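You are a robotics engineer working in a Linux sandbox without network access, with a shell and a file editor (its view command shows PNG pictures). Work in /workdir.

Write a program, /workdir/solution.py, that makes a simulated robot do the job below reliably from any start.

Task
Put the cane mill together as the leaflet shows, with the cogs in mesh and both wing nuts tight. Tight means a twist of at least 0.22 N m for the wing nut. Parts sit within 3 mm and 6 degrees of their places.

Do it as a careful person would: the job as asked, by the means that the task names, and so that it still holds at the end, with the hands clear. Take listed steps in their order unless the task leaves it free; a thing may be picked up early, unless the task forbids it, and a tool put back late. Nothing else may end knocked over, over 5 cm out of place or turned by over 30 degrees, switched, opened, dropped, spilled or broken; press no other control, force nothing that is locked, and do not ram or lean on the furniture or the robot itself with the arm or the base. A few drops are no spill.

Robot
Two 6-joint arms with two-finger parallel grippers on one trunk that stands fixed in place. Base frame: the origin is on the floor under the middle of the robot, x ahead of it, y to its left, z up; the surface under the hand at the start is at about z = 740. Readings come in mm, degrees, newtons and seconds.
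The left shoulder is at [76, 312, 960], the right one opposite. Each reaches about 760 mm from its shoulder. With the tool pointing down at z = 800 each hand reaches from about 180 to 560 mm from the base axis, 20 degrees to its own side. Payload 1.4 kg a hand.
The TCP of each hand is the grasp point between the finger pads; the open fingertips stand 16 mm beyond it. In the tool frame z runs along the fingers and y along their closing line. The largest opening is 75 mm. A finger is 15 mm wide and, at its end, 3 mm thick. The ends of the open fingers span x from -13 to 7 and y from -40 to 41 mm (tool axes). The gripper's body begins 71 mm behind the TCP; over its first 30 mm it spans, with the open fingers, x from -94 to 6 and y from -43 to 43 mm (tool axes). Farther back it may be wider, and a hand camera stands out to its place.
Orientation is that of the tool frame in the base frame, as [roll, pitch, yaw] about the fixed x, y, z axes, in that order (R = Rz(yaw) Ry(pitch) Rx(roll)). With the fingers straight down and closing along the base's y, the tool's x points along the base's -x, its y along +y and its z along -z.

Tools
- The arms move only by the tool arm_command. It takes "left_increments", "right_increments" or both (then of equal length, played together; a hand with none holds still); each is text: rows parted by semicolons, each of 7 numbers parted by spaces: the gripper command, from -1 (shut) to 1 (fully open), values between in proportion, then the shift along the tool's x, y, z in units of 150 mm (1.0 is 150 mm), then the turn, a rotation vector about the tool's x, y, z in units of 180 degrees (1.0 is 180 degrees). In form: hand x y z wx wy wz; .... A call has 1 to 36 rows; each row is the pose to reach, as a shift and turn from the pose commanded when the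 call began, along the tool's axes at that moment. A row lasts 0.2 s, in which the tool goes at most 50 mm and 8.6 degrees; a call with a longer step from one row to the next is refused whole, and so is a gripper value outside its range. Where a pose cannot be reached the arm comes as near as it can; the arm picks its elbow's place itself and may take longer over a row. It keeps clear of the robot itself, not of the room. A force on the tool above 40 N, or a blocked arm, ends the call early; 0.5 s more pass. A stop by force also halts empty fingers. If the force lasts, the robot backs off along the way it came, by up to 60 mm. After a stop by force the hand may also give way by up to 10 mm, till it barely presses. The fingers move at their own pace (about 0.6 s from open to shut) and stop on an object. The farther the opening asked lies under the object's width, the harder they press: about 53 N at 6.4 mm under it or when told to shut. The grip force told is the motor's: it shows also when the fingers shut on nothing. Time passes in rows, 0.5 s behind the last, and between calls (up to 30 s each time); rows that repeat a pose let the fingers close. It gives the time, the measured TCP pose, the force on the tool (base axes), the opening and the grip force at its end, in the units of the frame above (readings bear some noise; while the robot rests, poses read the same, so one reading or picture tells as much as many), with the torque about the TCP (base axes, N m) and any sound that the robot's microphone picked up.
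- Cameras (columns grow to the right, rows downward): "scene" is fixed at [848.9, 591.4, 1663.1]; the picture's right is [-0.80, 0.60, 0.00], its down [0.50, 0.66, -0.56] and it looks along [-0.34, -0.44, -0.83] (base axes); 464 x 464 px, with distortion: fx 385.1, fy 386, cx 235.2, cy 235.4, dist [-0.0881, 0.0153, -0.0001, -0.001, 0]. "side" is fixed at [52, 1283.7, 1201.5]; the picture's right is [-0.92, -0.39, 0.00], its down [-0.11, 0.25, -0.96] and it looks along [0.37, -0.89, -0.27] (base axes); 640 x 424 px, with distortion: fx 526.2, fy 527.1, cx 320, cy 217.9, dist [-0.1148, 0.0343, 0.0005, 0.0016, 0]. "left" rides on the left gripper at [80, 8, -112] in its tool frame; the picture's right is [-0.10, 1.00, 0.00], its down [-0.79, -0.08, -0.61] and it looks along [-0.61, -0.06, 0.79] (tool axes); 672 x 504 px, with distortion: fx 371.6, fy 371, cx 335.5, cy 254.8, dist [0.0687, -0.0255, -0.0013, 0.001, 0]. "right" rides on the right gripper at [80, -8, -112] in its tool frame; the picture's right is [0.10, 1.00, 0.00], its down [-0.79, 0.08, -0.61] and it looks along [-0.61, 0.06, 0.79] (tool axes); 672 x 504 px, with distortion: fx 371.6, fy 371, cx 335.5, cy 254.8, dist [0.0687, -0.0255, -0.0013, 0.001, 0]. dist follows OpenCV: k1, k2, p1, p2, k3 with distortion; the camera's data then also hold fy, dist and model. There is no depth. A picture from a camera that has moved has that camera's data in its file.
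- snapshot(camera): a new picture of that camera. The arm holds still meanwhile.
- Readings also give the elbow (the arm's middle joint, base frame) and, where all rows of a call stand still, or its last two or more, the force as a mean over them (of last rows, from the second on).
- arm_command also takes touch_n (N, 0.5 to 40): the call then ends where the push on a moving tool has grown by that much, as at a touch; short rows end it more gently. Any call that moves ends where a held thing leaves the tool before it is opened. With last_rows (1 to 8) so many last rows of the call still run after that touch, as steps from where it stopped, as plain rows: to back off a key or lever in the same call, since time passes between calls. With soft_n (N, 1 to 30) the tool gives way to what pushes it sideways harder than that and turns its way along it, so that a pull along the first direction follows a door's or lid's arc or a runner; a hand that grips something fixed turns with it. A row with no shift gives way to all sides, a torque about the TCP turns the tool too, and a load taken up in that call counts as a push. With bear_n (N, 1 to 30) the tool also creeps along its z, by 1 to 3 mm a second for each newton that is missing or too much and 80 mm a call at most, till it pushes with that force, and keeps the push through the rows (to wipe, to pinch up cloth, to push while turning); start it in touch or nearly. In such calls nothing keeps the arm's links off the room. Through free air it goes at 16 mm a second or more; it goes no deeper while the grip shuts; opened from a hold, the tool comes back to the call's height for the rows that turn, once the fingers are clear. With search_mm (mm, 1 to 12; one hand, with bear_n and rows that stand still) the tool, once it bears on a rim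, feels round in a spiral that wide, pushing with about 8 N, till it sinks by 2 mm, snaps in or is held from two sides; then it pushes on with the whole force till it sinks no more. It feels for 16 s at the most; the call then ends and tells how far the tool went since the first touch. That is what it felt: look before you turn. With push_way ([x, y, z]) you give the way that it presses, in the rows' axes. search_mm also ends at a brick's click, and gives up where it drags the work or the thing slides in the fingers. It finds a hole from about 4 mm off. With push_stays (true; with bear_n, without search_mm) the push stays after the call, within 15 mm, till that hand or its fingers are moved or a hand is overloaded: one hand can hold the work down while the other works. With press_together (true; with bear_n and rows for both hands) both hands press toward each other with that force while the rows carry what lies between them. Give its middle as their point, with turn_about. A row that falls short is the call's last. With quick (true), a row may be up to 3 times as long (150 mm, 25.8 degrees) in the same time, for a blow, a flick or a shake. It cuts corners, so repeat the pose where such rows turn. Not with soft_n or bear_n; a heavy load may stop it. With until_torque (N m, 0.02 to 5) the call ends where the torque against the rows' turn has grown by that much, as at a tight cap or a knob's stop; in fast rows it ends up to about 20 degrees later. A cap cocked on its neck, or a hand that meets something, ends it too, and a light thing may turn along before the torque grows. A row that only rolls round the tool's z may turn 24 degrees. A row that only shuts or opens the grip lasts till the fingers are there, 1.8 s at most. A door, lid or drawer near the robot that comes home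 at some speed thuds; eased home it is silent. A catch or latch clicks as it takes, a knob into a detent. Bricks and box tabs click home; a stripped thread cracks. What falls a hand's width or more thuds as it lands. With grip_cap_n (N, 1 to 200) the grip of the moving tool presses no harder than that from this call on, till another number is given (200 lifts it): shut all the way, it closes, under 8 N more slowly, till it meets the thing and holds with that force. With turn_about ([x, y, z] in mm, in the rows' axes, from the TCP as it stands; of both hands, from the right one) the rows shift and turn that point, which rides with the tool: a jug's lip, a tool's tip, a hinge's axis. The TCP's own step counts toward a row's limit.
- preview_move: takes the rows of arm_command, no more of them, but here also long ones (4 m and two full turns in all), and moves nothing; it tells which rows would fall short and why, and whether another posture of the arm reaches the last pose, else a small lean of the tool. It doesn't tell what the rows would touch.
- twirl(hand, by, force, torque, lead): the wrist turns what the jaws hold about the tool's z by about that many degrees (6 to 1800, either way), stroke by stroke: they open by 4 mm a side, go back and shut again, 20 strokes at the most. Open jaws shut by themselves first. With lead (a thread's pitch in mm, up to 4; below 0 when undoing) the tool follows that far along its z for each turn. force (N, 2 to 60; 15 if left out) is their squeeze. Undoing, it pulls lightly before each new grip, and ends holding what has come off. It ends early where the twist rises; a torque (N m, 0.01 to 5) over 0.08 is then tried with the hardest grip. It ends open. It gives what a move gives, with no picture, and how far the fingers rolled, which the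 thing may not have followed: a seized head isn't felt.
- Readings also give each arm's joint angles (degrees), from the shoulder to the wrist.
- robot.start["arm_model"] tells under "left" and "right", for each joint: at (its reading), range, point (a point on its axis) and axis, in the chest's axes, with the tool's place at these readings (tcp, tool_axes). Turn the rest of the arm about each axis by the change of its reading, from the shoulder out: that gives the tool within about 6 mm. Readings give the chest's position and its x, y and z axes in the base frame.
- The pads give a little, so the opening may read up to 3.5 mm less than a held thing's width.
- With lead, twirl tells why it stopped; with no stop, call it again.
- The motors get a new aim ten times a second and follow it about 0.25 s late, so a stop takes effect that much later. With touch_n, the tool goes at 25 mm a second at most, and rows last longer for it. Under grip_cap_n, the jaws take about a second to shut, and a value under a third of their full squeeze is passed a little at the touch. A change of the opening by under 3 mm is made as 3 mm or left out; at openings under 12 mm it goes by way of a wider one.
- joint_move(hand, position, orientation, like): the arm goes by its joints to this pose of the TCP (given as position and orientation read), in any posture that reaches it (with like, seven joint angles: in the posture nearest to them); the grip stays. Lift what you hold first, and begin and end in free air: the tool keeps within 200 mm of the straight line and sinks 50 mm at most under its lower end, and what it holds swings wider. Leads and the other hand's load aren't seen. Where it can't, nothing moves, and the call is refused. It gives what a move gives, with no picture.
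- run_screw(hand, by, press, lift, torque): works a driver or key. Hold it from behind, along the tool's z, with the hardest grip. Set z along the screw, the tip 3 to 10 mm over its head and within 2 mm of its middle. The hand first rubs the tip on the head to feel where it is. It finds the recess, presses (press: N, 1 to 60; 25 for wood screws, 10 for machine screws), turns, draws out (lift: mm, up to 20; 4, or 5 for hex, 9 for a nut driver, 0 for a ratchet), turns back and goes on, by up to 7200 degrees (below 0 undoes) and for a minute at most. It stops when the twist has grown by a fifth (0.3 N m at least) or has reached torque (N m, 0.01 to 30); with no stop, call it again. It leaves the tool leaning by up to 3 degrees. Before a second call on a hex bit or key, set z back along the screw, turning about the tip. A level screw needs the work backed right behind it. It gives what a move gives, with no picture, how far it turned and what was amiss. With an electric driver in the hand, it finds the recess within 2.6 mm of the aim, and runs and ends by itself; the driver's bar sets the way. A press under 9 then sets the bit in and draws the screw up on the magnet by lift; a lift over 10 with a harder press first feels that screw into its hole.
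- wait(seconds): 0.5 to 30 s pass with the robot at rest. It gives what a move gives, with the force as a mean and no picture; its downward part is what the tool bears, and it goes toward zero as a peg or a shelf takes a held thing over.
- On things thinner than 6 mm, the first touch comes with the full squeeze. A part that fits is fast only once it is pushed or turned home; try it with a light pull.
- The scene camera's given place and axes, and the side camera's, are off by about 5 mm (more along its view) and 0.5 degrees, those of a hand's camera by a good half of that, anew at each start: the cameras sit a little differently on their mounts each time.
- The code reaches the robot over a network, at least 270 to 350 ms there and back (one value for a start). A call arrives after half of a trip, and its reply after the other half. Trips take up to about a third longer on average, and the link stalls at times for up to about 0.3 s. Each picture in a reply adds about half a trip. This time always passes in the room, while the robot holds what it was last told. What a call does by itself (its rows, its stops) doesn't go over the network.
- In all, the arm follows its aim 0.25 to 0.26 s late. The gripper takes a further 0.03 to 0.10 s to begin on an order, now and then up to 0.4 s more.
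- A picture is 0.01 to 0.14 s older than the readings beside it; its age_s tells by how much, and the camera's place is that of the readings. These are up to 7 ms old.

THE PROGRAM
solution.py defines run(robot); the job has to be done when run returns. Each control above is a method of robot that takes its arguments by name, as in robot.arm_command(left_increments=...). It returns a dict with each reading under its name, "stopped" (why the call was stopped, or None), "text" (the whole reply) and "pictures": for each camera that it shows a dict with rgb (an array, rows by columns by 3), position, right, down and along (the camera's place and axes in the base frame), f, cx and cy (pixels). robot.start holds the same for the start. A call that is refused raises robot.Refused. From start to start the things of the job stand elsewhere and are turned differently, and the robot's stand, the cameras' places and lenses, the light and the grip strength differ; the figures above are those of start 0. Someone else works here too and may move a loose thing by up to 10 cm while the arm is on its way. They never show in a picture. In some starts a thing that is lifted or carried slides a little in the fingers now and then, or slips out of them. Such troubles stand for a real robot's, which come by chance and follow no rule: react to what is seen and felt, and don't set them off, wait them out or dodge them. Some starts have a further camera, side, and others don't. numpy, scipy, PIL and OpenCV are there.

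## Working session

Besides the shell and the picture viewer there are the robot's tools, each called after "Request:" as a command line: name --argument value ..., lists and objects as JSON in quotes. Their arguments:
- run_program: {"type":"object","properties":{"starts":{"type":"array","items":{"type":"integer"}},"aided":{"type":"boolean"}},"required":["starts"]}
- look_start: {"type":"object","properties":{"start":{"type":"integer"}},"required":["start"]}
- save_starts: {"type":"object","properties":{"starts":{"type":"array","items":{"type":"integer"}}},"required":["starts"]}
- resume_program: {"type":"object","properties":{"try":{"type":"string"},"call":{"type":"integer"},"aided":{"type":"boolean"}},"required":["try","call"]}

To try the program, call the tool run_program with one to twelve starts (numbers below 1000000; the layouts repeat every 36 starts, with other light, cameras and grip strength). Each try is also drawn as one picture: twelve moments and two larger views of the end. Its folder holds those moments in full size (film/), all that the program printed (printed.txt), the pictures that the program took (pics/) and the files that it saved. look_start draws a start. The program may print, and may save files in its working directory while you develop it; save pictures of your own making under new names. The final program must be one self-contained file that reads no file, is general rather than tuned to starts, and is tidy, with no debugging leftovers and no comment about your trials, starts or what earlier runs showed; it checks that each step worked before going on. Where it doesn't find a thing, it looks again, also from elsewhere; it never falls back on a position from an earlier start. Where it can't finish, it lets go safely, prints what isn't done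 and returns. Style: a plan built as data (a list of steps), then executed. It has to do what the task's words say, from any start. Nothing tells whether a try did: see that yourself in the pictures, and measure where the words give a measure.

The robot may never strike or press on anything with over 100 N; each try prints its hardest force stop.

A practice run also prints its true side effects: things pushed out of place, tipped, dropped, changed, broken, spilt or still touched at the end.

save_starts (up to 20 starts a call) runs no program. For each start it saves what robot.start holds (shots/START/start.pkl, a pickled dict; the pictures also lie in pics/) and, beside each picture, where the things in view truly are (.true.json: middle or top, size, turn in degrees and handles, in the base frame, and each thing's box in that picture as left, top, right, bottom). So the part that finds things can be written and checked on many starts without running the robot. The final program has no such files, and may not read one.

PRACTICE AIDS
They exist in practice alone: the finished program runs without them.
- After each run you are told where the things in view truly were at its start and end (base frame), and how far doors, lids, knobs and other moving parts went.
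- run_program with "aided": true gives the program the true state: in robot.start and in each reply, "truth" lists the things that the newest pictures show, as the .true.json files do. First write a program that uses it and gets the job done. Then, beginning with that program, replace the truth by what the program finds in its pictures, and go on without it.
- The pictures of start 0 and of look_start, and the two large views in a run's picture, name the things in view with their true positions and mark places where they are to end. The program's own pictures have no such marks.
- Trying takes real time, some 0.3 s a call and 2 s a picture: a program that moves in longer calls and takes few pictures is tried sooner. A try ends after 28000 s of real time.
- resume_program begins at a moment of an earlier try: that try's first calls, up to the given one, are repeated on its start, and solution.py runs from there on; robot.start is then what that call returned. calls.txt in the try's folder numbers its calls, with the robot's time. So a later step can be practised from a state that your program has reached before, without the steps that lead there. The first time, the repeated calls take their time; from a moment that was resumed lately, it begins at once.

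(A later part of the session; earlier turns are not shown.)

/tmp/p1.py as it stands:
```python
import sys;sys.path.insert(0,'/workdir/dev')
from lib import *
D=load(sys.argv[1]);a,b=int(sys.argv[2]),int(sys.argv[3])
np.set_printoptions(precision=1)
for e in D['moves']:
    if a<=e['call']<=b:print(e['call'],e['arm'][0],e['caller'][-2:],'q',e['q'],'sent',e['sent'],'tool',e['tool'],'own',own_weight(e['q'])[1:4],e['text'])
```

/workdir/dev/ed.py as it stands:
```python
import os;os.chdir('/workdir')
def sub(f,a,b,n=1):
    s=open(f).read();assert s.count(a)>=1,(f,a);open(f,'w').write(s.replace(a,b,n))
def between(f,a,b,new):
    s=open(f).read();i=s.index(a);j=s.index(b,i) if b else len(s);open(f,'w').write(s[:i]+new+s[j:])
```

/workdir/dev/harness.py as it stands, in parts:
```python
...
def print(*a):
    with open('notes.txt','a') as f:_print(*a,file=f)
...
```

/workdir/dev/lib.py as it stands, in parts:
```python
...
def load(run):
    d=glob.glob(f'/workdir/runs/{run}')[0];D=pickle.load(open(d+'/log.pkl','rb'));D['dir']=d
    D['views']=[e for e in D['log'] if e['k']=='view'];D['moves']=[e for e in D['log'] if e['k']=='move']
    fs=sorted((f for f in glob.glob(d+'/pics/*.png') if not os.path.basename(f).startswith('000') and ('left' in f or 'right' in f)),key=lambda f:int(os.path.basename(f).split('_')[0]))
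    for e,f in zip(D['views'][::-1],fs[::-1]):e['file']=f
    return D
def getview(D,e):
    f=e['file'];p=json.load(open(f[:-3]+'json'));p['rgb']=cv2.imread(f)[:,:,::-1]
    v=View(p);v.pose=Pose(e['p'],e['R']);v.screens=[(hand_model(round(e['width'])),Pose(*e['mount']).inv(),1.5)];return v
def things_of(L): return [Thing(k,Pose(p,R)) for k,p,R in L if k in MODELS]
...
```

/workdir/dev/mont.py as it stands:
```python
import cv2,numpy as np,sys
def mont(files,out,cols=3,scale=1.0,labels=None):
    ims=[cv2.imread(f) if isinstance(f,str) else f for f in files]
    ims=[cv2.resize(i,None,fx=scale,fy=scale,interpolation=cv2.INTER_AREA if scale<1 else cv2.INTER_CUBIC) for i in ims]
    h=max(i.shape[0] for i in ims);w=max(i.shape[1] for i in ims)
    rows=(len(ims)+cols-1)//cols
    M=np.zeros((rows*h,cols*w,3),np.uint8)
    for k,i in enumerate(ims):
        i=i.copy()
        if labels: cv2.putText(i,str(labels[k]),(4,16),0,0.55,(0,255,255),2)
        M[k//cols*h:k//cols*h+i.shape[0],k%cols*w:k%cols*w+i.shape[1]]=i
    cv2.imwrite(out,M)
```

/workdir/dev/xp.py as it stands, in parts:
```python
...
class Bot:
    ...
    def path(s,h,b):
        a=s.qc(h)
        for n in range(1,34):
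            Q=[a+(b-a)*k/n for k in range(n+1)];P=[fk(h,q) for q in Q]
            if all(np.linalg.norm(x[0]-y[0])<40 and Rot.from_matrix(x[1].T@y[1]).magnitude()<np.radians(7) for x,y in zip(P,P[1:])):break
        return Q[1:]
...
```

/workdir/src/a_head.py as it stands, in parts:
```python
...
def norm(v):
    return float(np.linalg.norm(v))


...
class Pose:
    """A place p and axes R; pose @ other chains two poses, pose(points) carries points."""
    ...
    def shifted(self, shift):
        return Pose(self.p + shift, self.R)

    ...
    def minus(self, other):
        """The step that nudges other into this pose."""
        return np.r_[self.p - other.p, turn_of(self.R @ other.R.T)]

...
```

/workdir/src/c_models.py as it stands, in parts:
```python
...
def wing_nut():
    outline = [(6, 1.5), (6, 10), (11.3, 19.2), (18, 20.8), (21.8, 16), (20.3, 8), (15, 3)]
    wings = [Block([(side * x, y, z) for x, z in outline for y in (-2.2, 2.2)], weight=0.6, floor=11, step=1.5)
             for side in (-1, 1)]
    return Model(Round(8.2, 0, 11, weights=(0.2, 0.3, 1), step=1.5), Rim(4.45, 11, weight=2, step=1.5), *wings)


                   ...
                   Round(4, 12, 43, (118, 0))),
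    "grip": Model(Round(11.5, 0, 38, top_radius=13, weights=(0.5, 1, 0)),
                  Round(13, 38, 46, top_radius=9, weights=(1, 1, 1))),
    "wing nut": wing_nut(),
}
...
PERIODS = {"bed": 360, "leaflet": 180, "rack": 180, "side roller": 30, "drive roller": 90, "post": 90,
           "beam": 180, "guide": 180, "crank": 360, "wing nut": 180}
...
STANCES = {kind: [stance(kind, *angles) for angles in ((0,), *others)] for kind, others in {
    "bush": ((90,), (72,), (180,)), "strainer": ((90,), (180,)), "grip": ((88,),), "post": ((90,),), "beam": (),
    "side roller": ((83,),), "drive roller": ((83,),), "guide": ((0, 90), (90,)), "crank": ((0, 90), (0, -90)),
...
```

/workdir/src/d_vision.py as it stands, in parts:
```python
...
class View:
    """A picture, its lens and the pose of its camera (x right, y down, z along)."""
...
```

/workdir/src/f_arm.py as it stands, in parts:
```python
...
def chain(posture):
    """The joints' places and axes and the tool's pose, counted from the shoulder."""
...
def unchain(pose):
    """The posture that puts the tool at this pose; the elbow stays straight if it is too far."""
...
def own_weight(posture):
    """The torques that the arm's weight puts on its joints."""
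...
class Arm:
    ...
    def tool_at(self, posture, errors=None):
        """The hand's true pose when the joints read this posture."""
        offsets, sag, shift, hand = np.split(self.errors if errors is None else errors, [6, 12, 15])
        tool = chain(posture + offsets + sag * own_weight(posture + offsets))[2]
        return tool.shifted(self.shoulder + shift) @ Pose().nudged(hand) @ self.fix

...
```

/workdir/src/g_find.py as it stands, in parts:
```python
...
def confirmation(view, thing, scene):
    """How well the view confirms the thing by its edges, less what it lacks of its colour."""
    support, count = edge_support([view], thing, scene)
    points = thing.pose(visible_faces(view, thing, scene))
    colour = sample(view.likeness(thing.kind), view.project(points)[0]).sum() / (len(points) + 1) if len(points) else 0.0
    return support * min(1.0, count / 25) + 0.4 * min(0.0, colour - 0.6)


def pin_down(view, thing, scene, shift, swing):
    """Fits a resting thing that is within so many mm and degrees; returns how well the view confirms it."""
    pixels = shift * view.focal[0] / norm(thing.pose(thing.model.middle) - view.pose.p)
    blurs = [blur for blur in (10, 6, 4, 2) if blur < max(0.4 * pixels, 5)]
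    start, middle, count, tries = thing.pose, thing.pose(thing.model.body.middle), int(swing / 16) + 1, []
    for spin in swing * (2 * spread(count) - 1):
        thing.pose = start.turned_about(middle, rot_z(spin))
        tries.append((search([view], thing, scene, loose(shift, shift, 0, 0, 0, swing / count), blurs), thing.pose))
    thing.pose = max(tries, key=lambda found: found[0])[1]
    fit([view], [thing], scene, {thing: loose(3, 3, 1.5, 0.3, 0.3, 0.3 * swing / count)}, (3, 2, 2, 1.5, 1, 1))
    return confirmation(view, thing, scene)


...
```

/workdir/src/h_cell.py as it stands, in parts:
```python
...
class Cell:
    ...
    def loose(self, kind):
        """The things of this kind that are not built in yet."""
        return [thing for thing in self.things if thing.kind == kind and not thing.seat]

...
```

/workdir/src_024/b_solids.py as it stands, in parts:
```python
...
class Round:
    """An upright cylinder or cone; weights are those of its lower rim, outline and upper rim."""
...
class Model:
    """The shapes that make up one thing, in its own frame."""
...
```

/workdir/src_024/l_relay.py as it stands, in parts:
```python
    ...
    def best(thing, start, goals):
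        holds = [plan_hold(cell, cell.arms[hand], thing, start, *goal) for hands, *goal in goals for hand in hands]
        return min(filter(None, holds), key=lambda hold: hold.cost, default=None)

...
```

View /workdir/dev/m0.png

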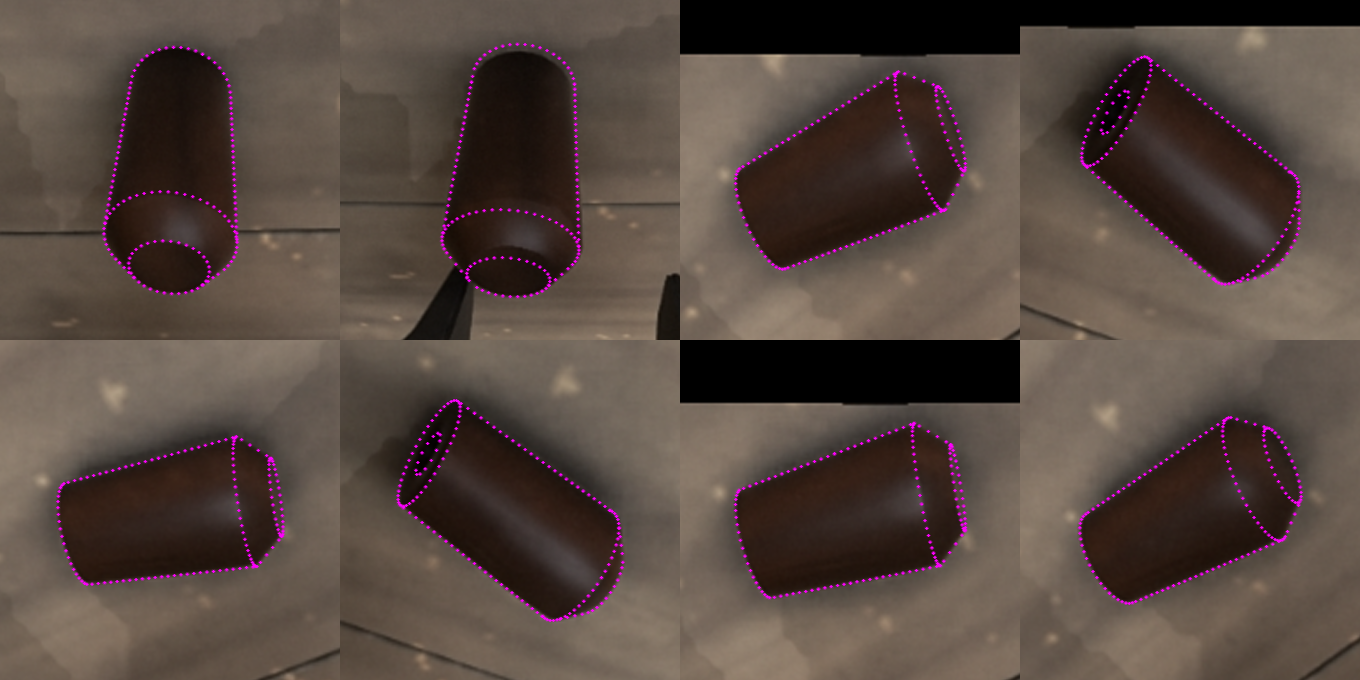

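```bash
cd /workdir/dev; cat > /tmp/e2.py <<'E'
import sys;sys.path.insert(0,'/workdir/dev')
from ed import *
between('src/c_models.py','    "grip": Model(Round(11.5','    "wing nut": wing_nut()','''    "grip": Model(Round(10.9, 0, 39.5, top_radius=13.1, weights=(0.7, 1, 0), step=2),
                  Round(13.1, 39.5, 46, top_radius=7.9, weights=(0.3, 1, 1), step=2)),
''')
sub('src/c_models.py','"grip": ((88,),)','"grip": ((87,),)')
sub('src/g_find.py','''    thing.pose = max(tries, key=lambda found: found[0])[1]
    fit([view], [thing], scene, {thing: loose(3, 3, 1.5, 0.3, 0.3, 0.3 * swing / count)}, (3, 2, 2, 1.5, 1, 1))
    return confirmation(view, thing, scene)
''','''    best, sight, tries = max(tries, key=lambda found: found[0])[1], middle - view.pose.p, []
    for farther in depths:
        thing.pose = best.shifted(farther * sight / norm(sight))
        fit([view], [thing], scene, {thing: loose(3, 3, 1.5 + 0.2 * max(depths), 0.3, 0.3, 0.3 * swing / count)},
            (3, 2, 2, 1.5, 1, 1))
        tries.append((confirmation(view, thing, scene) - 0.002 * abs(farther), thing.pose))
    support, thing.pose = max(tries, key=lambda found: found[0])
    return support
''')
sub('src/g_find.py','''def pin_down(view, thing, scene, shift, swing):
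    """Fits a resting thing that is within so many mm and degrees; returns how well the view confirms it."""
''','''def pin_down(view, thing, scene, shift, swing, depths=(0,)):
    """Fits a resting thing that is within so many mm and degrees; returns how well the view confirms it.

    It may also be farther from the camera, by about one of the depths.
    """
''')
E
python3 /tmp/e2.py; cat > /tmp/p4.py <<'E'
import sys;sys.path.insert(0,'/workdir/dev')
from lib import *
for run in sys.argv[1:]:
  D=load(run);V=[e for e in D['views'] if e['caller'][-2] in('seize','take') and e['things']]
  for a,b in zip(V,V[1:]):
    if b['call']-a['call']!=2:continue
    va,vb=getview(D,a),getview(D,b);t=things_of(a['things'])[-1];t2=things_of(b['things'])[-1];p0=t.pose;sp=t.kind in PERIODS
    old=confirmation(va,t,[]),confirmation(vb,t2,[]),t2.pose.p-t.pose.p
    t.pose=p0.shifted((2,-2,0));s1=pin_down(va,t,[],8,8*sp,(0,-6,6,-12,12));p1=t.pose;s2=pin_down(vb,t,[],4,3*sp,(0,-5,5));
    say=lambda *x:print(*[np.round(y,2) if not isinstance(y,str) else y for y in x])
    say(run,a['call'],t.kind,'old',*old,'new',s1,s2,t.pose.p-p1.p,'new-old',t.pose.p-t2.pose.p,'z',t.pose.p[2])
E
python3 /tmp/p4.py 027_start59 024_start36 024_start40 024_start45 024_start56 2>&1 | cut -c1-200
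```

```text
027_start59 316 beam old 0.61 0.51 [-0.59  1.62 -0.36] new 0.61 0.51 [-0.54  1.62 -0.39] new-old [-0.04  0.01  0.01] z 741.11
027_start59 348 wing nut old 0.54 0.45 [-0.14  0.59 -0.06] new 0.54 0.45 [-0.16  0.6  -0.14] new-old [-0.15  0.33  0.29] z 740.13
027_start59 483 wing nut old 0.5 0.32 [-0.02  0.99 -0.43] new 0.5 0.53 [-0.46  2.62  0.33] new-old [-0.42  1.65  0.79] z 740.37
027_start59 502 wing nut old 0.55 0.5 [-1.15 -0.68  0.3 ] new 0.54 0.49 [-1.39 -0.52  0.5 ] new-old [-0.4   0.27  0.42] z 741.78
027_start59 666 bush old 0.47 0.47 [-0.04 -0.68 -0.2 ] new 0.48 0.47 [-1.2  -0.98  0.04] new-old [-1.87 -0.35  1.06] z 741.78
027_start59 714 bush old 0.46 0.16 [ 0.38 -0.82 -0.35] new 0.48 0.44 [ 0.11 -3.82 -0.2 ] new-old [ 4.55 -3.62 -2.98] z 734.8
027_start59 723 bush old 0.43 0.29 [ 3.02 -0.97 -2.14] new 0.44 0.43 [ 1.9  -0.94 -1.84] new-old [ 1.46  0.11 -1.06] z 736.11
027_start59 744 crank old 0.44 0.5 [-0.5   0.53  0.88] new 0.45 0.51 [-0.51  0.59  0.8 ] new-old [ 0.01  0.18 -0.35] z 738.21
027_start59 764 crank old 0.56 0.62 [ 1.69  0.62 -0.47] new 0.6 0.67 [ 1.96  0.21 -0.64] new-old [ 0.67 -1.38 -1.1 ] z 737.96
027_start59 797 grip old 0.39 0.17 [ 0.08 -0.38  0.08] new 0.63 0.36 [ 2.25 -1.11 -1.63] new-old [ 2.09 -0.92 -2.84] z 737.24
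024_start36 36 strainer old 0.66 0.67 [-0.06 -0.05  0.18] new 0.66 0.68 [-0.17 -0.03  0.29] new-old [-0.11 -0.01  0.05] z 736.53
024_start36 60 bush old 0.57 0.51 [-0.27 -0.17  0.71] new 0.57 0.51 [ 1.37 -0.03 -0.69] new-old [ 0.75  0.08 -0.52] z 738.87
024_start36 91 bush old 0.54 0.49 [-0.1  -1.83  0.45] new 0.54 0.49 [-0.54 -1.96  0.82] new-old [-0.21 -0.11  0.11] z 738.63
024_start36 117 bush old 0.5 0.41 [ 0.52 -1.96 -0.17] new 0.51 0.48 [ 1.26 -2.26  0.08] new-old [ 4.51  0.03 -2.8 ] z 736.15
024_start36 144 post old 0.62 0.57 [-0.05  0.06  0.47] new 0.63 0.56 [0.28 0.13 0.44] new-old [0.32 0.28 0.01] z 739.43
024_start36 184 post old 0.7 0.58 [ 0.01 -0.1   0.38] new 0.7 0.57 [ 0.49 -0.58  0.41] new-old [ 0.69 -0.45 -0.05] z 736.26
024_start36 209 side roller old 0.61 0.57 [-0.01 -1.58 -0.35] new 0.6 0.58 [ 0.04 -1.72 -0.34] new-old [ 0.23 -0.05 -0.1 ] z 743.27
024_start36 236 drive roller old 0.56 0.62 [ 0.46 -0.66  0.26] new 0.55 0.63 [ 0.49 -0.79  0.25] new-old [ 0.16 -0.21 -0.11] z 744.09
024_start36 263 side roller old 0.59 0.61 [ 0.17 -0.19  0.32] new 0.6 0.62 [ 0.06 -0.24  0.25] new-old [-0.11  0.    0.04] z 745.17
024_start36 288 guide old 0.59 0.54 [ 3.92  2.3  -0.94] new 0.78 0.58 [ 1.2  -0.39  1.24] new-old [ 0.86  0.42 -0.08] z 735.12
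024_start36 319 beam old 0.65 0.57 [-0.5   0.65  0.17] new 0.65 0.57 [-0.41  0.63  0.13] new-old [ 0.01  0.01 -0.  ] z 741.65
024_start36 367 wing nut old 0.58 0.51 [ 0.12  1.6  -0.73] new 0.57 0.51 [ 0.09  2.39 -0.17] new-old [-0.04  0.98  0.77] z 739.93
024_start36 497 wing nut old 0.63 0.61 [0.4  0.86 0.49] new 0.63 0.61 [0.39 0.8  0.8 ] new-old [ 0.01  0.3  -0.49] z 739.69
024_start36 516 wing nut old 0.54 0.44 [-0.13 -0.22  0.13] new 0.54 0.44 [-0.06 -0.28  0.09] new-old [ 0.15 -0.11 -0.14] z 740.36
024_start40 38 strainer old 0.65 0.6 [0.01 0.18 0.05] new 0.65 0.61 [-0.12  0.18  0.16] new-old [-0.07 -0.05  0.04] z 738.02
024_start40 62 bush old 0.5 0.18 [ 0.48 -1.3  -0.1 ] new 0.51 0.53 [-0.79 -3.01  2.13] new-old [-0.86 -1.71  1.62] z 740.69
024_start40 122 bush old 0.56 0.5 [-0.01 -1.58 -0.73] new 0.56 0.54 [-0.83 -1.96 -0.14] new-old [-1.15 -0.46  1.05] z 740.98
024_start40 146 bush old 0.47 0.41 [-0.57 -2.14  0.66] new 0.46 0.48 [ 0.01 -2.64  0.16] new-old [ 0.37 -0.55 -0.21] z 740.77
024_start40 175 post old 0.59 0.4 [-1.78 -1.53  1.82] new 0.59 0.59 [ 1.3  -2.78  1.65] new-old [ 2.79 -1.11 -0.06] z 741.05
024_start40 212 post old 0.66 0.63 [ 1.28 -2.61  0.87] new 0.66 0.62 [ 1.44 -2.68  0.8 ] new-old [ 0.01 -0.02  0.02] z 738.24
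024_start40 239 side roller old 0.58 0.62 [ 0.01 -0.38 -0.9 ] new 0.59 0.63 [-0.46 -0.2  -0.66] new-old [-0.42  0.2   0.18] z 744.2
024_start40 267 drive roller old 0.58 0.13 [-0.15 -1.49 -0.14] new 0.55 0.64 [-0.39 -2.79  0.65] new-old [-0.18 -1.53  0.43] z 743.7
024_start40 292 side roller old 0.57 0.53 [ 0.44 -0.26  0.13] new 0.56 0.55 [ 0.64 -0.26  0.09] new-old [ 0.18 -0.06 -0.09] z 743.06
024_start40 330 guide old 0.78 0.33 [0.82 0.74 0.4 ] new 0.79 0.65 [-0.16  3.48  0.32] new-old [-0.97  2.77 -0.14] z 736.03
024_start40 360 beam old 0.83 0.34 [-0.7   0.85  0.28] new 0.83 0.71 [-0.77  2.64  0.14] new-old [-0.19  1.79 -0.  ] z 738.14
024_start40 391 wing nut old 0.59 0.56 [-0.41  2.48 -0.08] new 0.59 0.57 [-0.82  3.47  0.7 ] new-old [-0.51  1.2   1.03] z 741.26
024_start45 36 strainer old 0.77 0.71 [-0.38  0.37  0.15] new 0.77 0.71 [-0.44  0.4   0.19] new-old [-0.14 -0.03  0.08] z 737.0
024_start45 63 bush old 0.59 0.54 [-0.66  0.18  0.63] new 0.59 0.54 [-1.05  0.15  1.06] new-old [-0.22 -0.    0.21] z 739.72
024_start45 93 bush old 0.54 0.47 [ 0.36 -2.17 -0.63] new 0.54 0.49 [-0.49 -2.45 -0.11] new-old [-0.57 -0.24  0.26] z 738.95
024_start45 150 bush old 0.51 0.47 [-0.52 -1.77  1.34] new 0.53 0.48 [ 0.17 -1.89  0.26] new-old [-0.53 -0.22  0.33] z 741.72
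024_start45 177 post old 0.57 0.58 [ 0.01 -2.39  0.18] new 0.57 0.57 [ 1.14 -2.52  0.33] new-old [ 1.16 -0.05  0.15] z 739.14
024_start45 207 post old 0.65 0.63 [ 0.94 -1.52  0.55] new 0.67 0.63 [ 1.18 -1.65  0.29] new-old [0.03 0.15 0.01] z 740.74
024_start45 232 side roller old 0.52 0.16 [-1.37 -1.09  0.84] new 0.52 0.49 [ 0.1  -2.81  0.07] new-old [ 1.51 -1.92 -0.9 ] z 743.43
024_start45 256 drive roller old 0.55 0.61 [-0.1  -0.29  0.39] new 0.55 0.62 [-0.59 -0.03  0.59] new-old [-0.36  0.15  0.12] z 744.9
024_start45 282 side roller old 0.54 0.3 [ 0.52 -1.39 -0.87] new 0.54 0.58 [-0.93 -1.99  0.24] new-old [-1.59 -0.61  1.26] z 745.32
024_start45 312 guide old 0.83 0.64 [0.29 0.36 0.14] new 0.84 0.68 [0.37 0.37 0.1 ] new-old [ 0.06 -0.06  0.  ] z 736.0
024_start45 359 beam old 0.76 0.67 [-0.59  2.71  0.47] new 0.76 0.68 [-0.59  2.78  0.42] new-old [-0.14  0.07  0.1 ] z 739.14
024_start45 387 wing nut old 0.6 0.48 [-0.08  0.04 -0.82] new 0.6 0.47 [-0.39 -0.51 -0.18] new-old [ 0.08  0.13 -0.1 ] z 737.75
024_start45 547 wing nut old 0.61 0.63 [-0.38  1.3   0.84] new 0.61 0.62 [-0.36  1.48  0.47] new-old [ 0.01  0.04 -0.07] z 740.67
024_start45 566 wing nut old 0.66 0.61 [0.2  1.16 0.67] new 0.66 0.61 [0.32 1.1  0.5 ] new-old [-0.11  0.13  0.14] z 741.89
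024_start56 36 strainer old 0.52 0.51 [0.58 0.29 0.25] new 0.53 0.51 [0.37 0.31 0.43] new-old [-0.14 -0.05  0.07] z 736.88
024_start56 62 bush old 0.59 0.59 [ 0.79 -0.89 -0.03] new 0.6 0.58 [-0.04 -1.22  1.31] new-old [-0.14 -0.06  0.2 ] z 737.93
024_start56 93 bush old 0.56 0.47 [ 0.55 -1.88  0.84] new 0.57 0.51 [-0.24 -2.62  1.89] new-old [-0.19 -0.48  0.28] z 739.47
024_start56 127 bush old 0.48 0.48 [ 0.97  0.11 -1.26] new 0.52 0.49 [-1.45  0.37  1.57] new-old [ 1.45 -0.06 -1.06] z 736.17
024_start56 154 post old 0.39 0.03 [-0.57 -0.61  0.1 ] new 0.44 0.33 [ 0.21 -3.27  0.12] new-old [ 0.89 -2.87  0.7 ] z 741.45
024_start56 185 post old 0.3 0.02 [ 0.02 -0.17 -0.09] new 0.37 0.44 [ 1.31 -3.95  0.31] new-old [ 1.29 -3.35 -1.65] z 737.53
024_start56 218 side roller old 0.56 0.44 [ 0.24 -1.62  0.13] new 0.55 0.56 [-1.19 -2.01  0.81] new-old [-1.07 -0.35  0.54] z 744.04
024_start56 242 drive roller old 0.47 0.54 [-0.4  -0.02 -1.12] new 0.47 0.54 [-0.92  0.27 -0.82] new-old [-0.36  0.08  0.03] z 742.04
024_start56 268 side roller old 0.56 0.16 [ 0.53 -0.39 -0.17] new 0.56 0.66 [-1.57 -4.43  0.98] new-old [-1.67 -3.92  0.38] z 740.06
024_start56 302 guide old 0.51 0.24 [ 0.93  2.16 -1.26] new 0.54 0.44 [ 4.1   6.01 -1.07] new-old [ 4.86  5.84 -0.68] z 734.36
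024_start56 350 beam old 0.74 0.59 [ 0.58 -0.08  0.  ] new 0.74 0.59 [ 0.6  -0.09 -0.01] new-old [ 0.01  0.   -0.02] z 736.48
024_start56 381 wing nut old 0.47 -0.23 [ 0.02  0.08 -0.09] new 0.47 -0.23 [-0.45  4.64  0.02] new-old [-0.37  4.26 -0.19] z 739.31
024_start56 391 wing nut old -0.22 -0.23 [-4.42 -7.99 -0.  ] new -0.22 -0.22 [-0.79 -2.83 -0.04] new-old [ 3.76  5.57 -0.09] z 739.37
```

```bash
cd /workdir/dev; cat > /tmp/p5.py <<'E'
import sys;sys.path.insert(0,'/workdir/dev')
from lib import *
for run in sys.argv[1:]:
  D=load(run);M={}
  for i,e in enumerate(D['log']):
    if e['k']!='view':continue
    p=json.load(open(e['file'][:-3]+'json'));p['rgb']=np.zeros((504,672,3),np.uint8);P=View(p).pose
    sh=vec(60,300*(1 if e['arm']=='left' else -1),960);T=chain(e['q'])[2].shifted(sh);m=T.inv()@P
    m0=M.setdefault(e['arm'],m);dq=unchain((P@m0.inv()).shifted(-sh))-e['q']
    mv=[x for x in D['log'][:i] if x['k']=='move' and x['arm']==e['arm']]
    if e['caller'][-2] in('seize','take'):print(run,e['call'],e['arm'][0],e['caller'][-2],'dq',dq,'last move',(mv[-1]['q']-mv[-1]['q0']).round(1),mv[-1]['ways'],p.get('age_s'))
E
python3 /tmp/p5.py 024_start40 024_start56| cut -c1-200
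```

```text
024_start40 38 r take dq [-0.06 -0.04  0.02  0.03  0.02 -0.04] last move [ 18.8  28.1  -8.7 -40.3   2.8  18.2] [ 1.  1. -1. -1.  1.  1.] 0.031
024_start40 40 r take dq [-0.07 -0.06  0.03  0.04  0.02 -0.05] last move [ 0.3  3.9  1.8 -5.6  0.4  0.2] [ 1.  1.  1. -1.  1.  1.] 0.02
024_start40 62 l take dq [ 0.07  0.06 -0.15  0.12  0.02  0.08] last move [ 37.2  42.2 -46.9  48.7  -0.4  -0.9] [ 1.  1. -1. -1. -1. -1.] 0.036
024_start40 64 l take dq [ 0.    0.12 -0.21  0.14 -0.04 -0.02] last move [-0.3  4.4  3.3 -7.5  0.3  0. ] [-1.  1.  1. -1.  1. -1.] 0.028
024_start40 122 l take dq [ 0.04  0.11 -0.12 -0.01 -0.05  0.07] last move [ 47.  -41.1  73.6 -39.6   3.2   7.3] [ 1. -1.  1. -1.  1.  1.] 0.019
024_start40 124 l take dq [ 0.03  0.08 -0.15  0.08 -0.03 -0.03] last move [-0.4  4.5  2.4 -7.1 -0.2 -0.4] [-1.  1.  1. -1. -1. -1.] 0.021
024_start40 146 l take dq [ 0.05  0.03 -0.04 -0.03 -0.02  0.06] last move [ 38.1 -28.7  52.5 -35.1   0.7  -0.9] [ 1.  1.  1. -1.  1. -1.] 0.027
024_start40 148 l take dq [ 0.04  0.02 -0.12  0.11 -0.    0.07] last move [-0.3  3.2  4.2 -7.7  0.  -0.1] [-1.  1.  1. -1.  1. -1.] 0.019
024_start40 175 l take dq [ 0.01 -0.04 -0.06  0.13  0.03  0.06] last move [ 67.  -34.   64.  -50.2  32.8  38.4] [ 1.  1.  1. -1.  1.  1.] 0.021
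024_start40 177 l take dq [ 0.   -0.06  0.05  0.01 -0.1   0.1 ] last move [-0.4  4.9  2.3 -6.9  0.4  0.3] [-1.  1.  1. -1.  1.  1.] 0.046
024_start40 212 l take dq [ 0.05  0.42 -0.89  0.46 -0.02 -0.02] last move [ 67.    7.3 -12.5  24.1  17.7  -5.7] [ 1.  1. -1.  1.  1. -1.] 0.037
024_start40 214 l take dq [ 0.08  0.32 -0.72  0.46 -0.04  0.05] last move [-0.6  1.6  5.3 -6.7 -0.6 -0.5] [-1.  1.  1. -1. -1. -1.] 0.022
024_start40 239 l take dq [ 0.02 -0.01 -0.02 -0.04 -0.03  0.09] last move [ 10.3 -18.2  24.5  -9.1   4.5   8.5] [ 1. -1.  1. -1.  1.  1.] 0.036
024_start40 241 l take dq [ 0.01 -0.01 -0.03  0.02 -0.03  0.07] last move [ 0.3  2.5  5.6 -8.4  2.8  6.3] [ 1.  1.  1. -1.  1.  1.] 0.042
024_start40 267 l take dq [ 0.05 -0.12  0.15 -0.05  0.    0.04] last move [ 31.5 -17.3  29.7  -7.9  15.8  38. ] [ 1.  1.  1. -1.  1.  1.] 0.036
024_start40 269 l take dq [ 0.01 -0.13  0.09  0.04  0.03  0.05] last move [ -0.4   1.8   8.9 -10.1   0.1  -0.7] [-1.  1.  1. -1.  1. -1.] 0.031
024_start40 292 l take dq [ 0.03  0.02 -0.02  0.   -0.01  0.07] last move [ 27.6  -4.5  21.6 -34.7  -4.1  -3.2] [ 1.  1.  1. -1. -1. -1.] 0.031
024_start40 294 l take dq [ 0.02 -0.    0.02 -0.03  0.03  0.09] last move [ 0.2  1.2  6.7 -7.7  2.6  2.6] [ 1.  1.  1. -1.  1.  1.] 0.013
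024_start40 330 r take dq [-0.1  -0.06  0.06  0.03 -0.14 -0.02] last move [-31.1  59.1 -88.8  40.9 -15.5 -16.4] [-1.  1. -1.  1. -1. -1.] 0.033
024_start40 332 r take dq [-0.07 -0.27  0.45 -0.21  0.02  0.04] last move [ 0.4  2.7  3.1 -5.5  1.1  0.7] [ 1.  1.  1. -1.  1.  1.] 0.041
024_start40 360 r take dq [-0.1  -0.14  0.22 -0.11 -0.08 -0.08] last move [-29.9  14.9 -13.2  -8.1 -22.5 -26.8] [-1.  1. -1. -1. -1. -1.] 0.017
024_start40 362 r take dq [-0.03 -0.08  0.08  0.03  0.    0.  ] last move [ 0.3  3.3  2.7 -5.7  0.4  0.2] [ 1.  1.  1. -1.  1.  1.] 0.028
024_start40 391 r take dq [-0.21 -0.07  0.04  0.02  0.06 -0.13] last move [-40.4 -42.6  91.9 -42.8  39.3 117.3] [-1. -1.  1. -1.  1.  1.] 0.042
024_start40 393 r take dq [-0.19 -0.11  0.13 -0.07  0.04 -0.1 ] last move [ 0.3  6.1  1.4 -6.9 -0.1  1.4] [ 1.  1.  1. -1. -1.  1.] 0.017
024_start56 36 r take dq [-0.05 -0.04  0.04 -0.08 -0.07 -0.04] last move [  9.9  13.8  18.  -56.8   3.2  18.9] [ 1.  1.  1. -1.  1.  1.] 0.095
024_start56 38 r take dq [-0.02 -0.01 -0.02  0.   -0.05 -0.04] last move [ 0.1  5.   1.7 -6.7  0.2  0.1] [ 1.  1.  1. -1.  1.  1.] 0.092
024_start56 62 l take dq [ 0.02  0.05 -0.09  0.02 -0.06 -0.03] last move [ 34.   32.3 -40.4  44.1 -33.4 -27.8] [-1.  1. -1. -1. -1. -1.] 0.078
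024_start56 64 l take dq [ 0.09  0.1  -0.08  0.03  0.04  0.03] last move [-0.4  3.9  3.6 -7.3  0.1 -0.5] [-1.  1.  1. -1.  1. -1.] 0.074
024_start56 93 l take dq [-0.01  0.03 -0.13  0.05 -0.04  0.01] last move [ 50.1 -36.1  64.8 -40.3   0.8   2.7] [ 1.  1.  1. -1.  1.  1.] 0.092
024_start56 95 l take dq [ 0.03  0.1  -0.13  0.07 -0.06 -0.02] last move [-0.8  3.9  3.8 -7.4 -0.6 -0.7] [-1.  1.  1. -1. -1. -1.] 0.071
024_start56 127 l take dq [-0.02 -0.04  0.06 -0.06 -0.01 -0.05] last move [ 39.7 -24.4  44.3 -27.9   5.4  10.4] [ 1.  1.  1. -1.  1.  1.] 0.072
024_start56 129 l take dq [ 0.01  0.01 -0.1   0.14 -0.06 -0.02] last move [ 0.1  3.8  3.6 -7.4  0.1  0.1] [ 1.  1.  1. -1.  1.  1.] 0.079
024_start56 154 l take dq [-0.05 -0.09  0.25 -0.16 -0.13 -0.05] last move [ 44.4 -18.6  38.6 -45.9  20.6  25.6] [ 1.  1.  1. -1.  1.  1.] 0.067
024_start56 156 l take dq [-0.01 -0.16  0.18 -0.05 -0.   -0.03] last move [-1.   3.9  2.5 -6.8 -2.7 -2. ] [-1.  1.  1. -1. -1. -1.] 0.093
024_start56 185 l take dq [-0.02 -0.04  0.03 -0.05 -0.03 -0.02] last move [ 64.7  11.6  -6.8 -15.9  44.   42.9] [ 1.  1. -1. -1.  1.  1.] 0.081
024_start56 187 l take dq [-0.01  0.05 -0.17  0.12 -0.01 -0.02] last move [-0.4  3.   2.  -5.3 -0.3 -0.3] [-1.  1.  1. -1. -1. -1.] 0.077
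024_start56 218 l take dq [-0.01  0.03 -0.11  0.07 -0.06  0.01] last move [ 20.7 -14.7   3.   34.   14.8   8.6] [ 1. -1.  1.  1.  1.  1.] 0.089
024_start56 220 l take dq [ 0.06  0.03 -0.01 -0.08  0.03  0.03] last move [-0.5  3.4  5.4 -8.5 -1.1 -2. ] [-1.  1.  1. -1. -1. -1.] 0.078
024_start56 242 l take dq [ 0.02 -0.06  0.06 -0.04  0.03 -0.01] last move [ 31.8 -33.4  55.5 -23.8   5.6  12.8] [ 1. -1.  1. -1.  1.  1.] 0.077
024_start56 244 l take dq [-0.03 -0.02  0.   -0.   -0.04 -0.  ] last move [  0.1   2.2   8.3 -10.8  -0.5  -1.8] [ 1.  1.  1. -1. -1. -1.] 0.084
024_start56 268 l take dq [-0.01  0.05 -0.13  0.07 -0.06  0.02] last move [27.3  0.4  9.4 -7.8 -1.7 -0.6] [ 1.  1.  1. -1. -1. -1.] 0.072
024_start56 270 l take dq [-0.01  0.05 -0.07  0.01  0.02  0.03] last move [-0.4  1.1  7.  -7.8  0.1  0.7] [-1.  1.  1. -1.  1.  1.] 0.095
024_start56 302 r take dq [-0.02 -0.17  0.3  -0.13 -0.03 -0.03] last move [-42.3  63.1 -95.1  40.1 -34.  -28.6] [-1.  1. -1.  1. -1. -1.] 0.072
024_start56 304 r take dq [-0.04 -0.1   0.12  0.03 -0.03 -0.08] last move [-0.6  1.7  5.  -6.2 -0.6 -0.9] [-1.  1.  1. -1. -1. -1.] 0.088
024_start56 350 r take dq [ 0.02  0.09 -0.15  0.08  0.02  0.  ] last move [-31.9  26.5 -44.3  28.8 -38.5 -24.4] [-1.  1. -1. -1. -1. -1.] 0.091
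024_start56 352 r take dq [ 0.01 -0.    0.   -0.01 -0.01 -0.01] last move [-0.   4.5 -0.1 -3.6  0.4  0.5] [-1.  1. -1. -1.  1.  1.] 0.094
024_start56 381 r take dq [-0.14  0.09 -0.17 -0.01  0.03 -0.15] last move [-32.5 -34.8  84.2 -24.5  59.1 125.9] [-1. -1.  1. -1.  1.  1.] 0.088
024_start56 383 r take dq [-0.09  0.08 -0.14 -0.09  0.09 -0.2 ] last move [ 0.3  5.4  1.9 -7.6  0.  -1. ] [ 1.  1.  1. -1.  1. -1.] 0.095
024_start56 391 r take dq [-0.22  0.07 -0.19 -0.06  0.01 -0.3 ] last move [ 0.2 -1.6  0.1  1.1  0.2  0. ] [ 1. -1.  1.  1.  1. -1.] 0.098
024_start56 393 r take dq [-0.15  0.02 -0.16  0.    0.07 -0.24] last move [ 0.5 -0.6  0.4  0.7 -0.1  2.1] [ 1. -1.  1.  1.  1.  1.] 0.074
```

```bash
cd /workdir/dev; cat > /tmp/p6.py <<'E'
import sys;sys.path.insert(0,'/workdir/dev')
from lib import *
ALL=[]
for run in sys.argv[1:]:
  D=load(run);rows=[]
  for name in('left','right'):
    a=Arm.__new__(Arm);a.errors=D['arms'][name]['errors'];a.fix=Pose();a.shoulder=vec(60,300*(1 if name=='left' else -1),960)
    s=np.zeros(6);last=None;ok=np.zeros(6,bool)
    for e in D['log']:
        if e['arm']!=name:continue
        if e['k']=='move':
            d=e['q']-e['q0'];w=e['ways']
            s=np.clip(s+2*d/0.35*(abs(d)>.12),-1,1)
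            if e['caller'][-1]=='follow':
                s=np.where((w!=0)&(np.sign(d)!=w)&(abs(d)>1),w,s);ok=np.where((w!=0)&(np.sign(d)!=w)&(abs(d)>1),False,ok|(abs(d)>.6))
            elif e['caller'][-1]=='aim':ok[3:]=False
            continue
        if e['caller'][-2]!='look' or not e['things']:continue
        M=Pose(*e['mount']);P=Pose(e['p'],e['R']);T=a.tool_at(e['q'])@M
        J=np.array([(a.tool_at(e['q']+.01*x)@M).minus(T)*100 for x in np.eye(6)]).T
        # express at the bed
        r=P.minus(T);c=D['bed'][0]+(0,0,50)-T.p;A=np.eye(6);A[:3,3:]=-np.radians(np.cross(np.eye(3),c)) if 0 else np.radians(np.cross(np.eye(3),c).T)
        cur=(e['q'],s.copy(),A@r,A@J,ok.copy(),e['call'])
        if last and abs(cur[0]-last[0]).max()<14:
            ALL.append((run,cur[2]-last[2],cur[3]*(cur[1]-last[1])/2,cur[4]&last[4],cur[1]-last[1]))
        last=cur
W=vec(1,1,1,5,5,5)
def solve(L):
    y=np.concatenate([x[1]*W for x in L]);X=np.vstack([x[2]*W[:,None] for x in L]);w=np.ones(len(y))
    for _ in range(10):
        b=np.linalg.lstsq(X*w[:,None],y*w,rcond=None)[0];r=y-X@b;w=1/np.sqrt(1+(r/.5)**2)
    sd=np.sqrt(np.diag(np.linalg.pinv((X*w[:,None]).T@(X*w[:,None]))))*.5
    return b,sd,np.sqrt((y**2).reshape(-1,6).mean(0))/W,np.sqrt((r**2).reshape(-1,6).mean(0))/W
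print(len(ALL),*solve(ALL),sep='\n')
for run in sys.argv[1:]:print(run,solve([x for x in ALL if x[0]==run])[0])
E
python3 /tmp/p6.py 027_start59 024_start36 024_start40 024_start45 024_start56 024_start59 024_start69
```

```text
557
[-0.23 -0.06  0.03  0.03 -0.08 -0.07]
[0.01 0.01 0.01 0.01 0.02 0.02]
[2.02 6.55 2.   0.23 0.24 0.22]
[2.02 6.55 1.98 0.22 0.24 0.22]
027_start59 [-0.1   0.    0.11  0.07 -0.11 -0.12]
024_start36 [-0.27 -0.06  0.02  0.02 -0.02 -0.07]
024_start40 [-0.26 -0.16  0.01 -0.   -0.23 -0.05]
024_start45 [-0.07  0.04  0.1   0.05  0.01 -0.05]
024_start56 [-0.19 -0.08  0.01  0.1  -0.23 -0.21]
024_start59 [-0.1  -0.16  0.05  0.08  0.05 -0.07]
024_start69 [-0.22 -0.06  0.05  0.07 -0.06 -0.05]
```

```bash
cd /workdir/dev; cat > /tmp/p7.py <<'E'
import sys;sys.path.insert(0,'/workdir/dev')
from lib import *
for run in sys.argv[1:]:
  D=load(run);X=[];C=[]
  for e in D['moves']:
    if e['caller'][-2:]==['travel','follow'] and not e['held']:
        X.append(np.abs(e['sent']-e['q']-e['bias'])-e['band']*(1+0.075*(own_weight(e['q'])[1]-8.5)*SHOULDER));C.append(e['call'])
  X=np.array(X);print(run,np.percentile(X,90,axis=0),[(c,round(float(x.max()),1)) for c,x in zip(C,X) if x.max()>.6][:22])
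E
python3 /tmp/p7.py 027_start59 024_start36 024_start40 024_start45 024_start56 024_start59 024_start69; grep -h -i "joint_move" ../runs/02[2-7]*/calls.txt | head -5; grep -h -B1 -A1 "joint_move" ../runs/024*/calls.txt | cut -c1-60 | head -20
```

```text
027_start59 [0.71 1.19 2.05 0.82 1.21 1.06] [(374, 8.4), (482, 1.0), (511, 0.7), (677, 0.6), (713, 1.7), (717, 0.9), (718, 1.9), (720, 2.5), (722, 1.1), (737, 0.7), (739, 0.9), (762, 0.7), (763, 0.6), (775, 0.9), (792, 0.8), (794, 2.9), (796, 2.3), (808, 1.4), (810, 1.5), (812, 1.4), (814, 0.9), (816, 1.4)]
024_start36 [0.21 0.31 0.44 0.34 0.3  0.24] [(219, 0.6), (287, 0.6), (544, 0.6)]
024_start40 [0.24 0.32 0.48 0.68 0.2  0.24] [(30, 0.7), (37, 0.8), (132, 1.0), (157, 1.2), (188, 0.8), (250, 1.1), (359, 0.7), (438, 1.4)]
024_start45 [0.16 0.44 0.59 0.45 0.43 0.25] [(103, 0.7), (159, 1.0), (161, 1.0), (176, 0.8), (189, 1.1), (241, 0.8), (311, 0.6), (321, 0.6), (358, 0.6), (429, 0.7), (556, 0.6), (578, 0.7)]
024_start56 [0.16 0.26 0.41 0.37 0.14 0.18] [(9, 1.1), (184, 0.7), (313, 0.9)]
024_start59 [0.17 0.19 0.41 0.33 0.19 0.18] [(22, 0.6), (47, 0.7)]
024_start69 [0.16 0.23 0.42 0.42 0.15 0.19] [(11, 0.7), (74, 0.8), (527, 1.6), (539, 1.5), (541, 1.1)]
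658 1502.3 s joint_move
661 1504.9 s joint_move
663 1510.3 s joint_move
665 1512.9 s joint_move
105 269.4 s joint_move
657 1501.3 s arm_command
658 1502.3 s joint_move
659 1502.6 s snapshot
660 1504.0 s arm_command
661 1504.9 s joint_move
662 1509.3 s arm_command
663 1510.3 s joint_move
664 1511.9 s arm_command
665 1512.9 s joint_move
666 1513.1 s snapshot
--
104 268.2 s arm_command
105 269.4 s joint_move
106 271.2 s arm_command
--
559 1347.5 s arm_command
560 1348.6 s joint_move
561 1349.0 s snapshot
--
132 336.7 s arm_command
```

```bash
cd /workdir/dev; python3 /tmp/p1.py 027_start59 372 386 | cut -c1-330; python3 /tmp/p1.py 027_start59 790 795 | cut -c1-330;python3 /tmp/p1.py 027_start59 930 936 | cut -c1-430
```

```text
373 r ['slide', 'follow'] q [28.9 47.5 44.7 68.3 16.2 45.4] sent [29.  48.7 44.  69.  16.1 45.3] tool [514.6 -77.  945.9] own [11.2  5.4  0.5] []
374 r ['travel', 'follow'] q [ 24.2  61.7  20.8  83.3 -19.8 -65.5] sent [ 23.9  65.6  12.8  92.2 -20.7 -66.2] tool [532.3 -74.  930.1] own [12.   5.   0.3] []
376 r ['slide', 'follow'] q [ 24.   57.5  35.1  76.6 -20.2 -66.1] sent [ 23.8  56.6  35.4  76.7 -20.9 -66.9] tool [519.2 -78.9 903.8] own [11.9  5.2  0.3] []
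378 r ['tighten', 'sink'] q [ 24.   58.   35.9  76.3 -20.3 -66.1] sent [ 24.   59.7  34.8  76.6 -20.3 -66. ] tool [518.4 -79.2 896. ] own [11.9  5.2  0.2] []
379 r ['tighten', 'grip'] q [ 24.3  59.   34.9  76.8 -21.5 -66. ] sent [ 24.3  59.   34.9  76.8 -21.5 -66. ] tool [515.8 -73.7 892.1] own [12.   5.2  0.2] ['stopped in row 3 (right hand): the held thing left the tool; the commanded pose is now the measured one']
380 r ['go_round', 'follow'] q [28.8 54.5 43.5 70.6 20.  65.5] sent [29.3 55.5 41.9 73.  19.8 66.8] tool [519.5 -78.7 891.8] own [11.7  5.3  0.3] []
381 r ['tighten', 'slacken'] q [28.7 54.7 43.  71.1 20.1 65.8] sent [28.8 54.4 43.3 70.6 20.  65.6] tool [520.  -79.4 892.6] own [11.7  5.3  0.3] []
382 r ['go_round', 'follow'] q [ 24.   56.5  38.6  75.1 -19.8 -66. ] sent [ 23.8  57.9  37.5  75.9 -20.8 -66.9] tool [516.3 -82.1 896.3] own [11.8  5.2  0.2] []
384 r ['tighten', 'grip'] q [ 23.7  57.2  38.1  75.8 -20.3 -66.7] sent [ 23.7  57.2  38.1  75.8 -20.3 -66.7] tool [515.8 -83.1 893.5] own [11.9  5.2  0.2] ['stopped in row 3 (right hand): the held thing left the tool; the commanded pose is now the measured one']
385 r ['go_round', 'follow'] q [29.1 55.  42.4 72.4 18.1 65.7] sent [29.3 55.6 42.1 72.7 19.8 66.9] tool [512.5 -73.4 892.8] own [11.7  5.3  0.2] []
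386 r ['tighten', 'slacken'] q [28.9 55.  42.3 72.5 18.3 66. ] sent [29.1 55.  42.2 72.4 18.  65.7] tool [513.6 -75.2 893.3] own [11.7  5.3  0.2] []
792 l ['travel', 'follow'] q [18.  17.7 85.3 73.7  3.7 18.7] sent [18.2 16.2 86.4 74.   4.4 19.2] tool [371.6 399.6 970.1] own [7.5 5.1 0. ] []
793 r ['slide', 'follow'] q [ 15.2  19.7  90.8  32.3 -47.3 -45.2] sent [ 14.9  18.6  90.   32.6 -46.1 -44.4] tool [476.4 -88.5 988.1] own [8.5 5.8 0.8] []
794 r ['travel', 'follow'] q [32.5 26.3 62.8 58.2 -1.2 -0.3] sent [32.2 29.3 59.4 60.6  0.9  1.6] tool [ 456.5  -51.7 1028.4] own [9.2 5.7 0.8] []
931 r ['travel', 'follow'] q [ 34.9  -5.5 141.2  37.    2.2  33.1] sent [ 35.8  -5.2 140.7  38.    3.8  36.8] tool [ 213.4 -176.4  843.7] own [3.7 4.4 0.2] []
934 r ['travel', 'follow'] q [ 32.5 -11.6 146.   34.4  -2.8  15.1] sent [ 32.6 -12.  146.1  34.6  -2.5  15.6] tool [ 205.6 -188.   844.6] own [3.  4.6 0.2] []
935 r ['travel', 'follow'] q [-15.9  15.7  87.3  70.2  -0.9 -15.6] sent [-16.2  16.6  86.5  70.8  -0.5 -16.2] tool [ 366.8 -402.   971.7] own [7.3 5.2 0.1] []
936 l ['travel', 'follow'] q [-16.5  38.   53.5  70.   -2.9 -12. ] sent [-16.8  39.4  52.3  70.7  -3.5 -12.5] tool [507.1 158.9 978.6] own [10.2  5.4  0.4] []
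```

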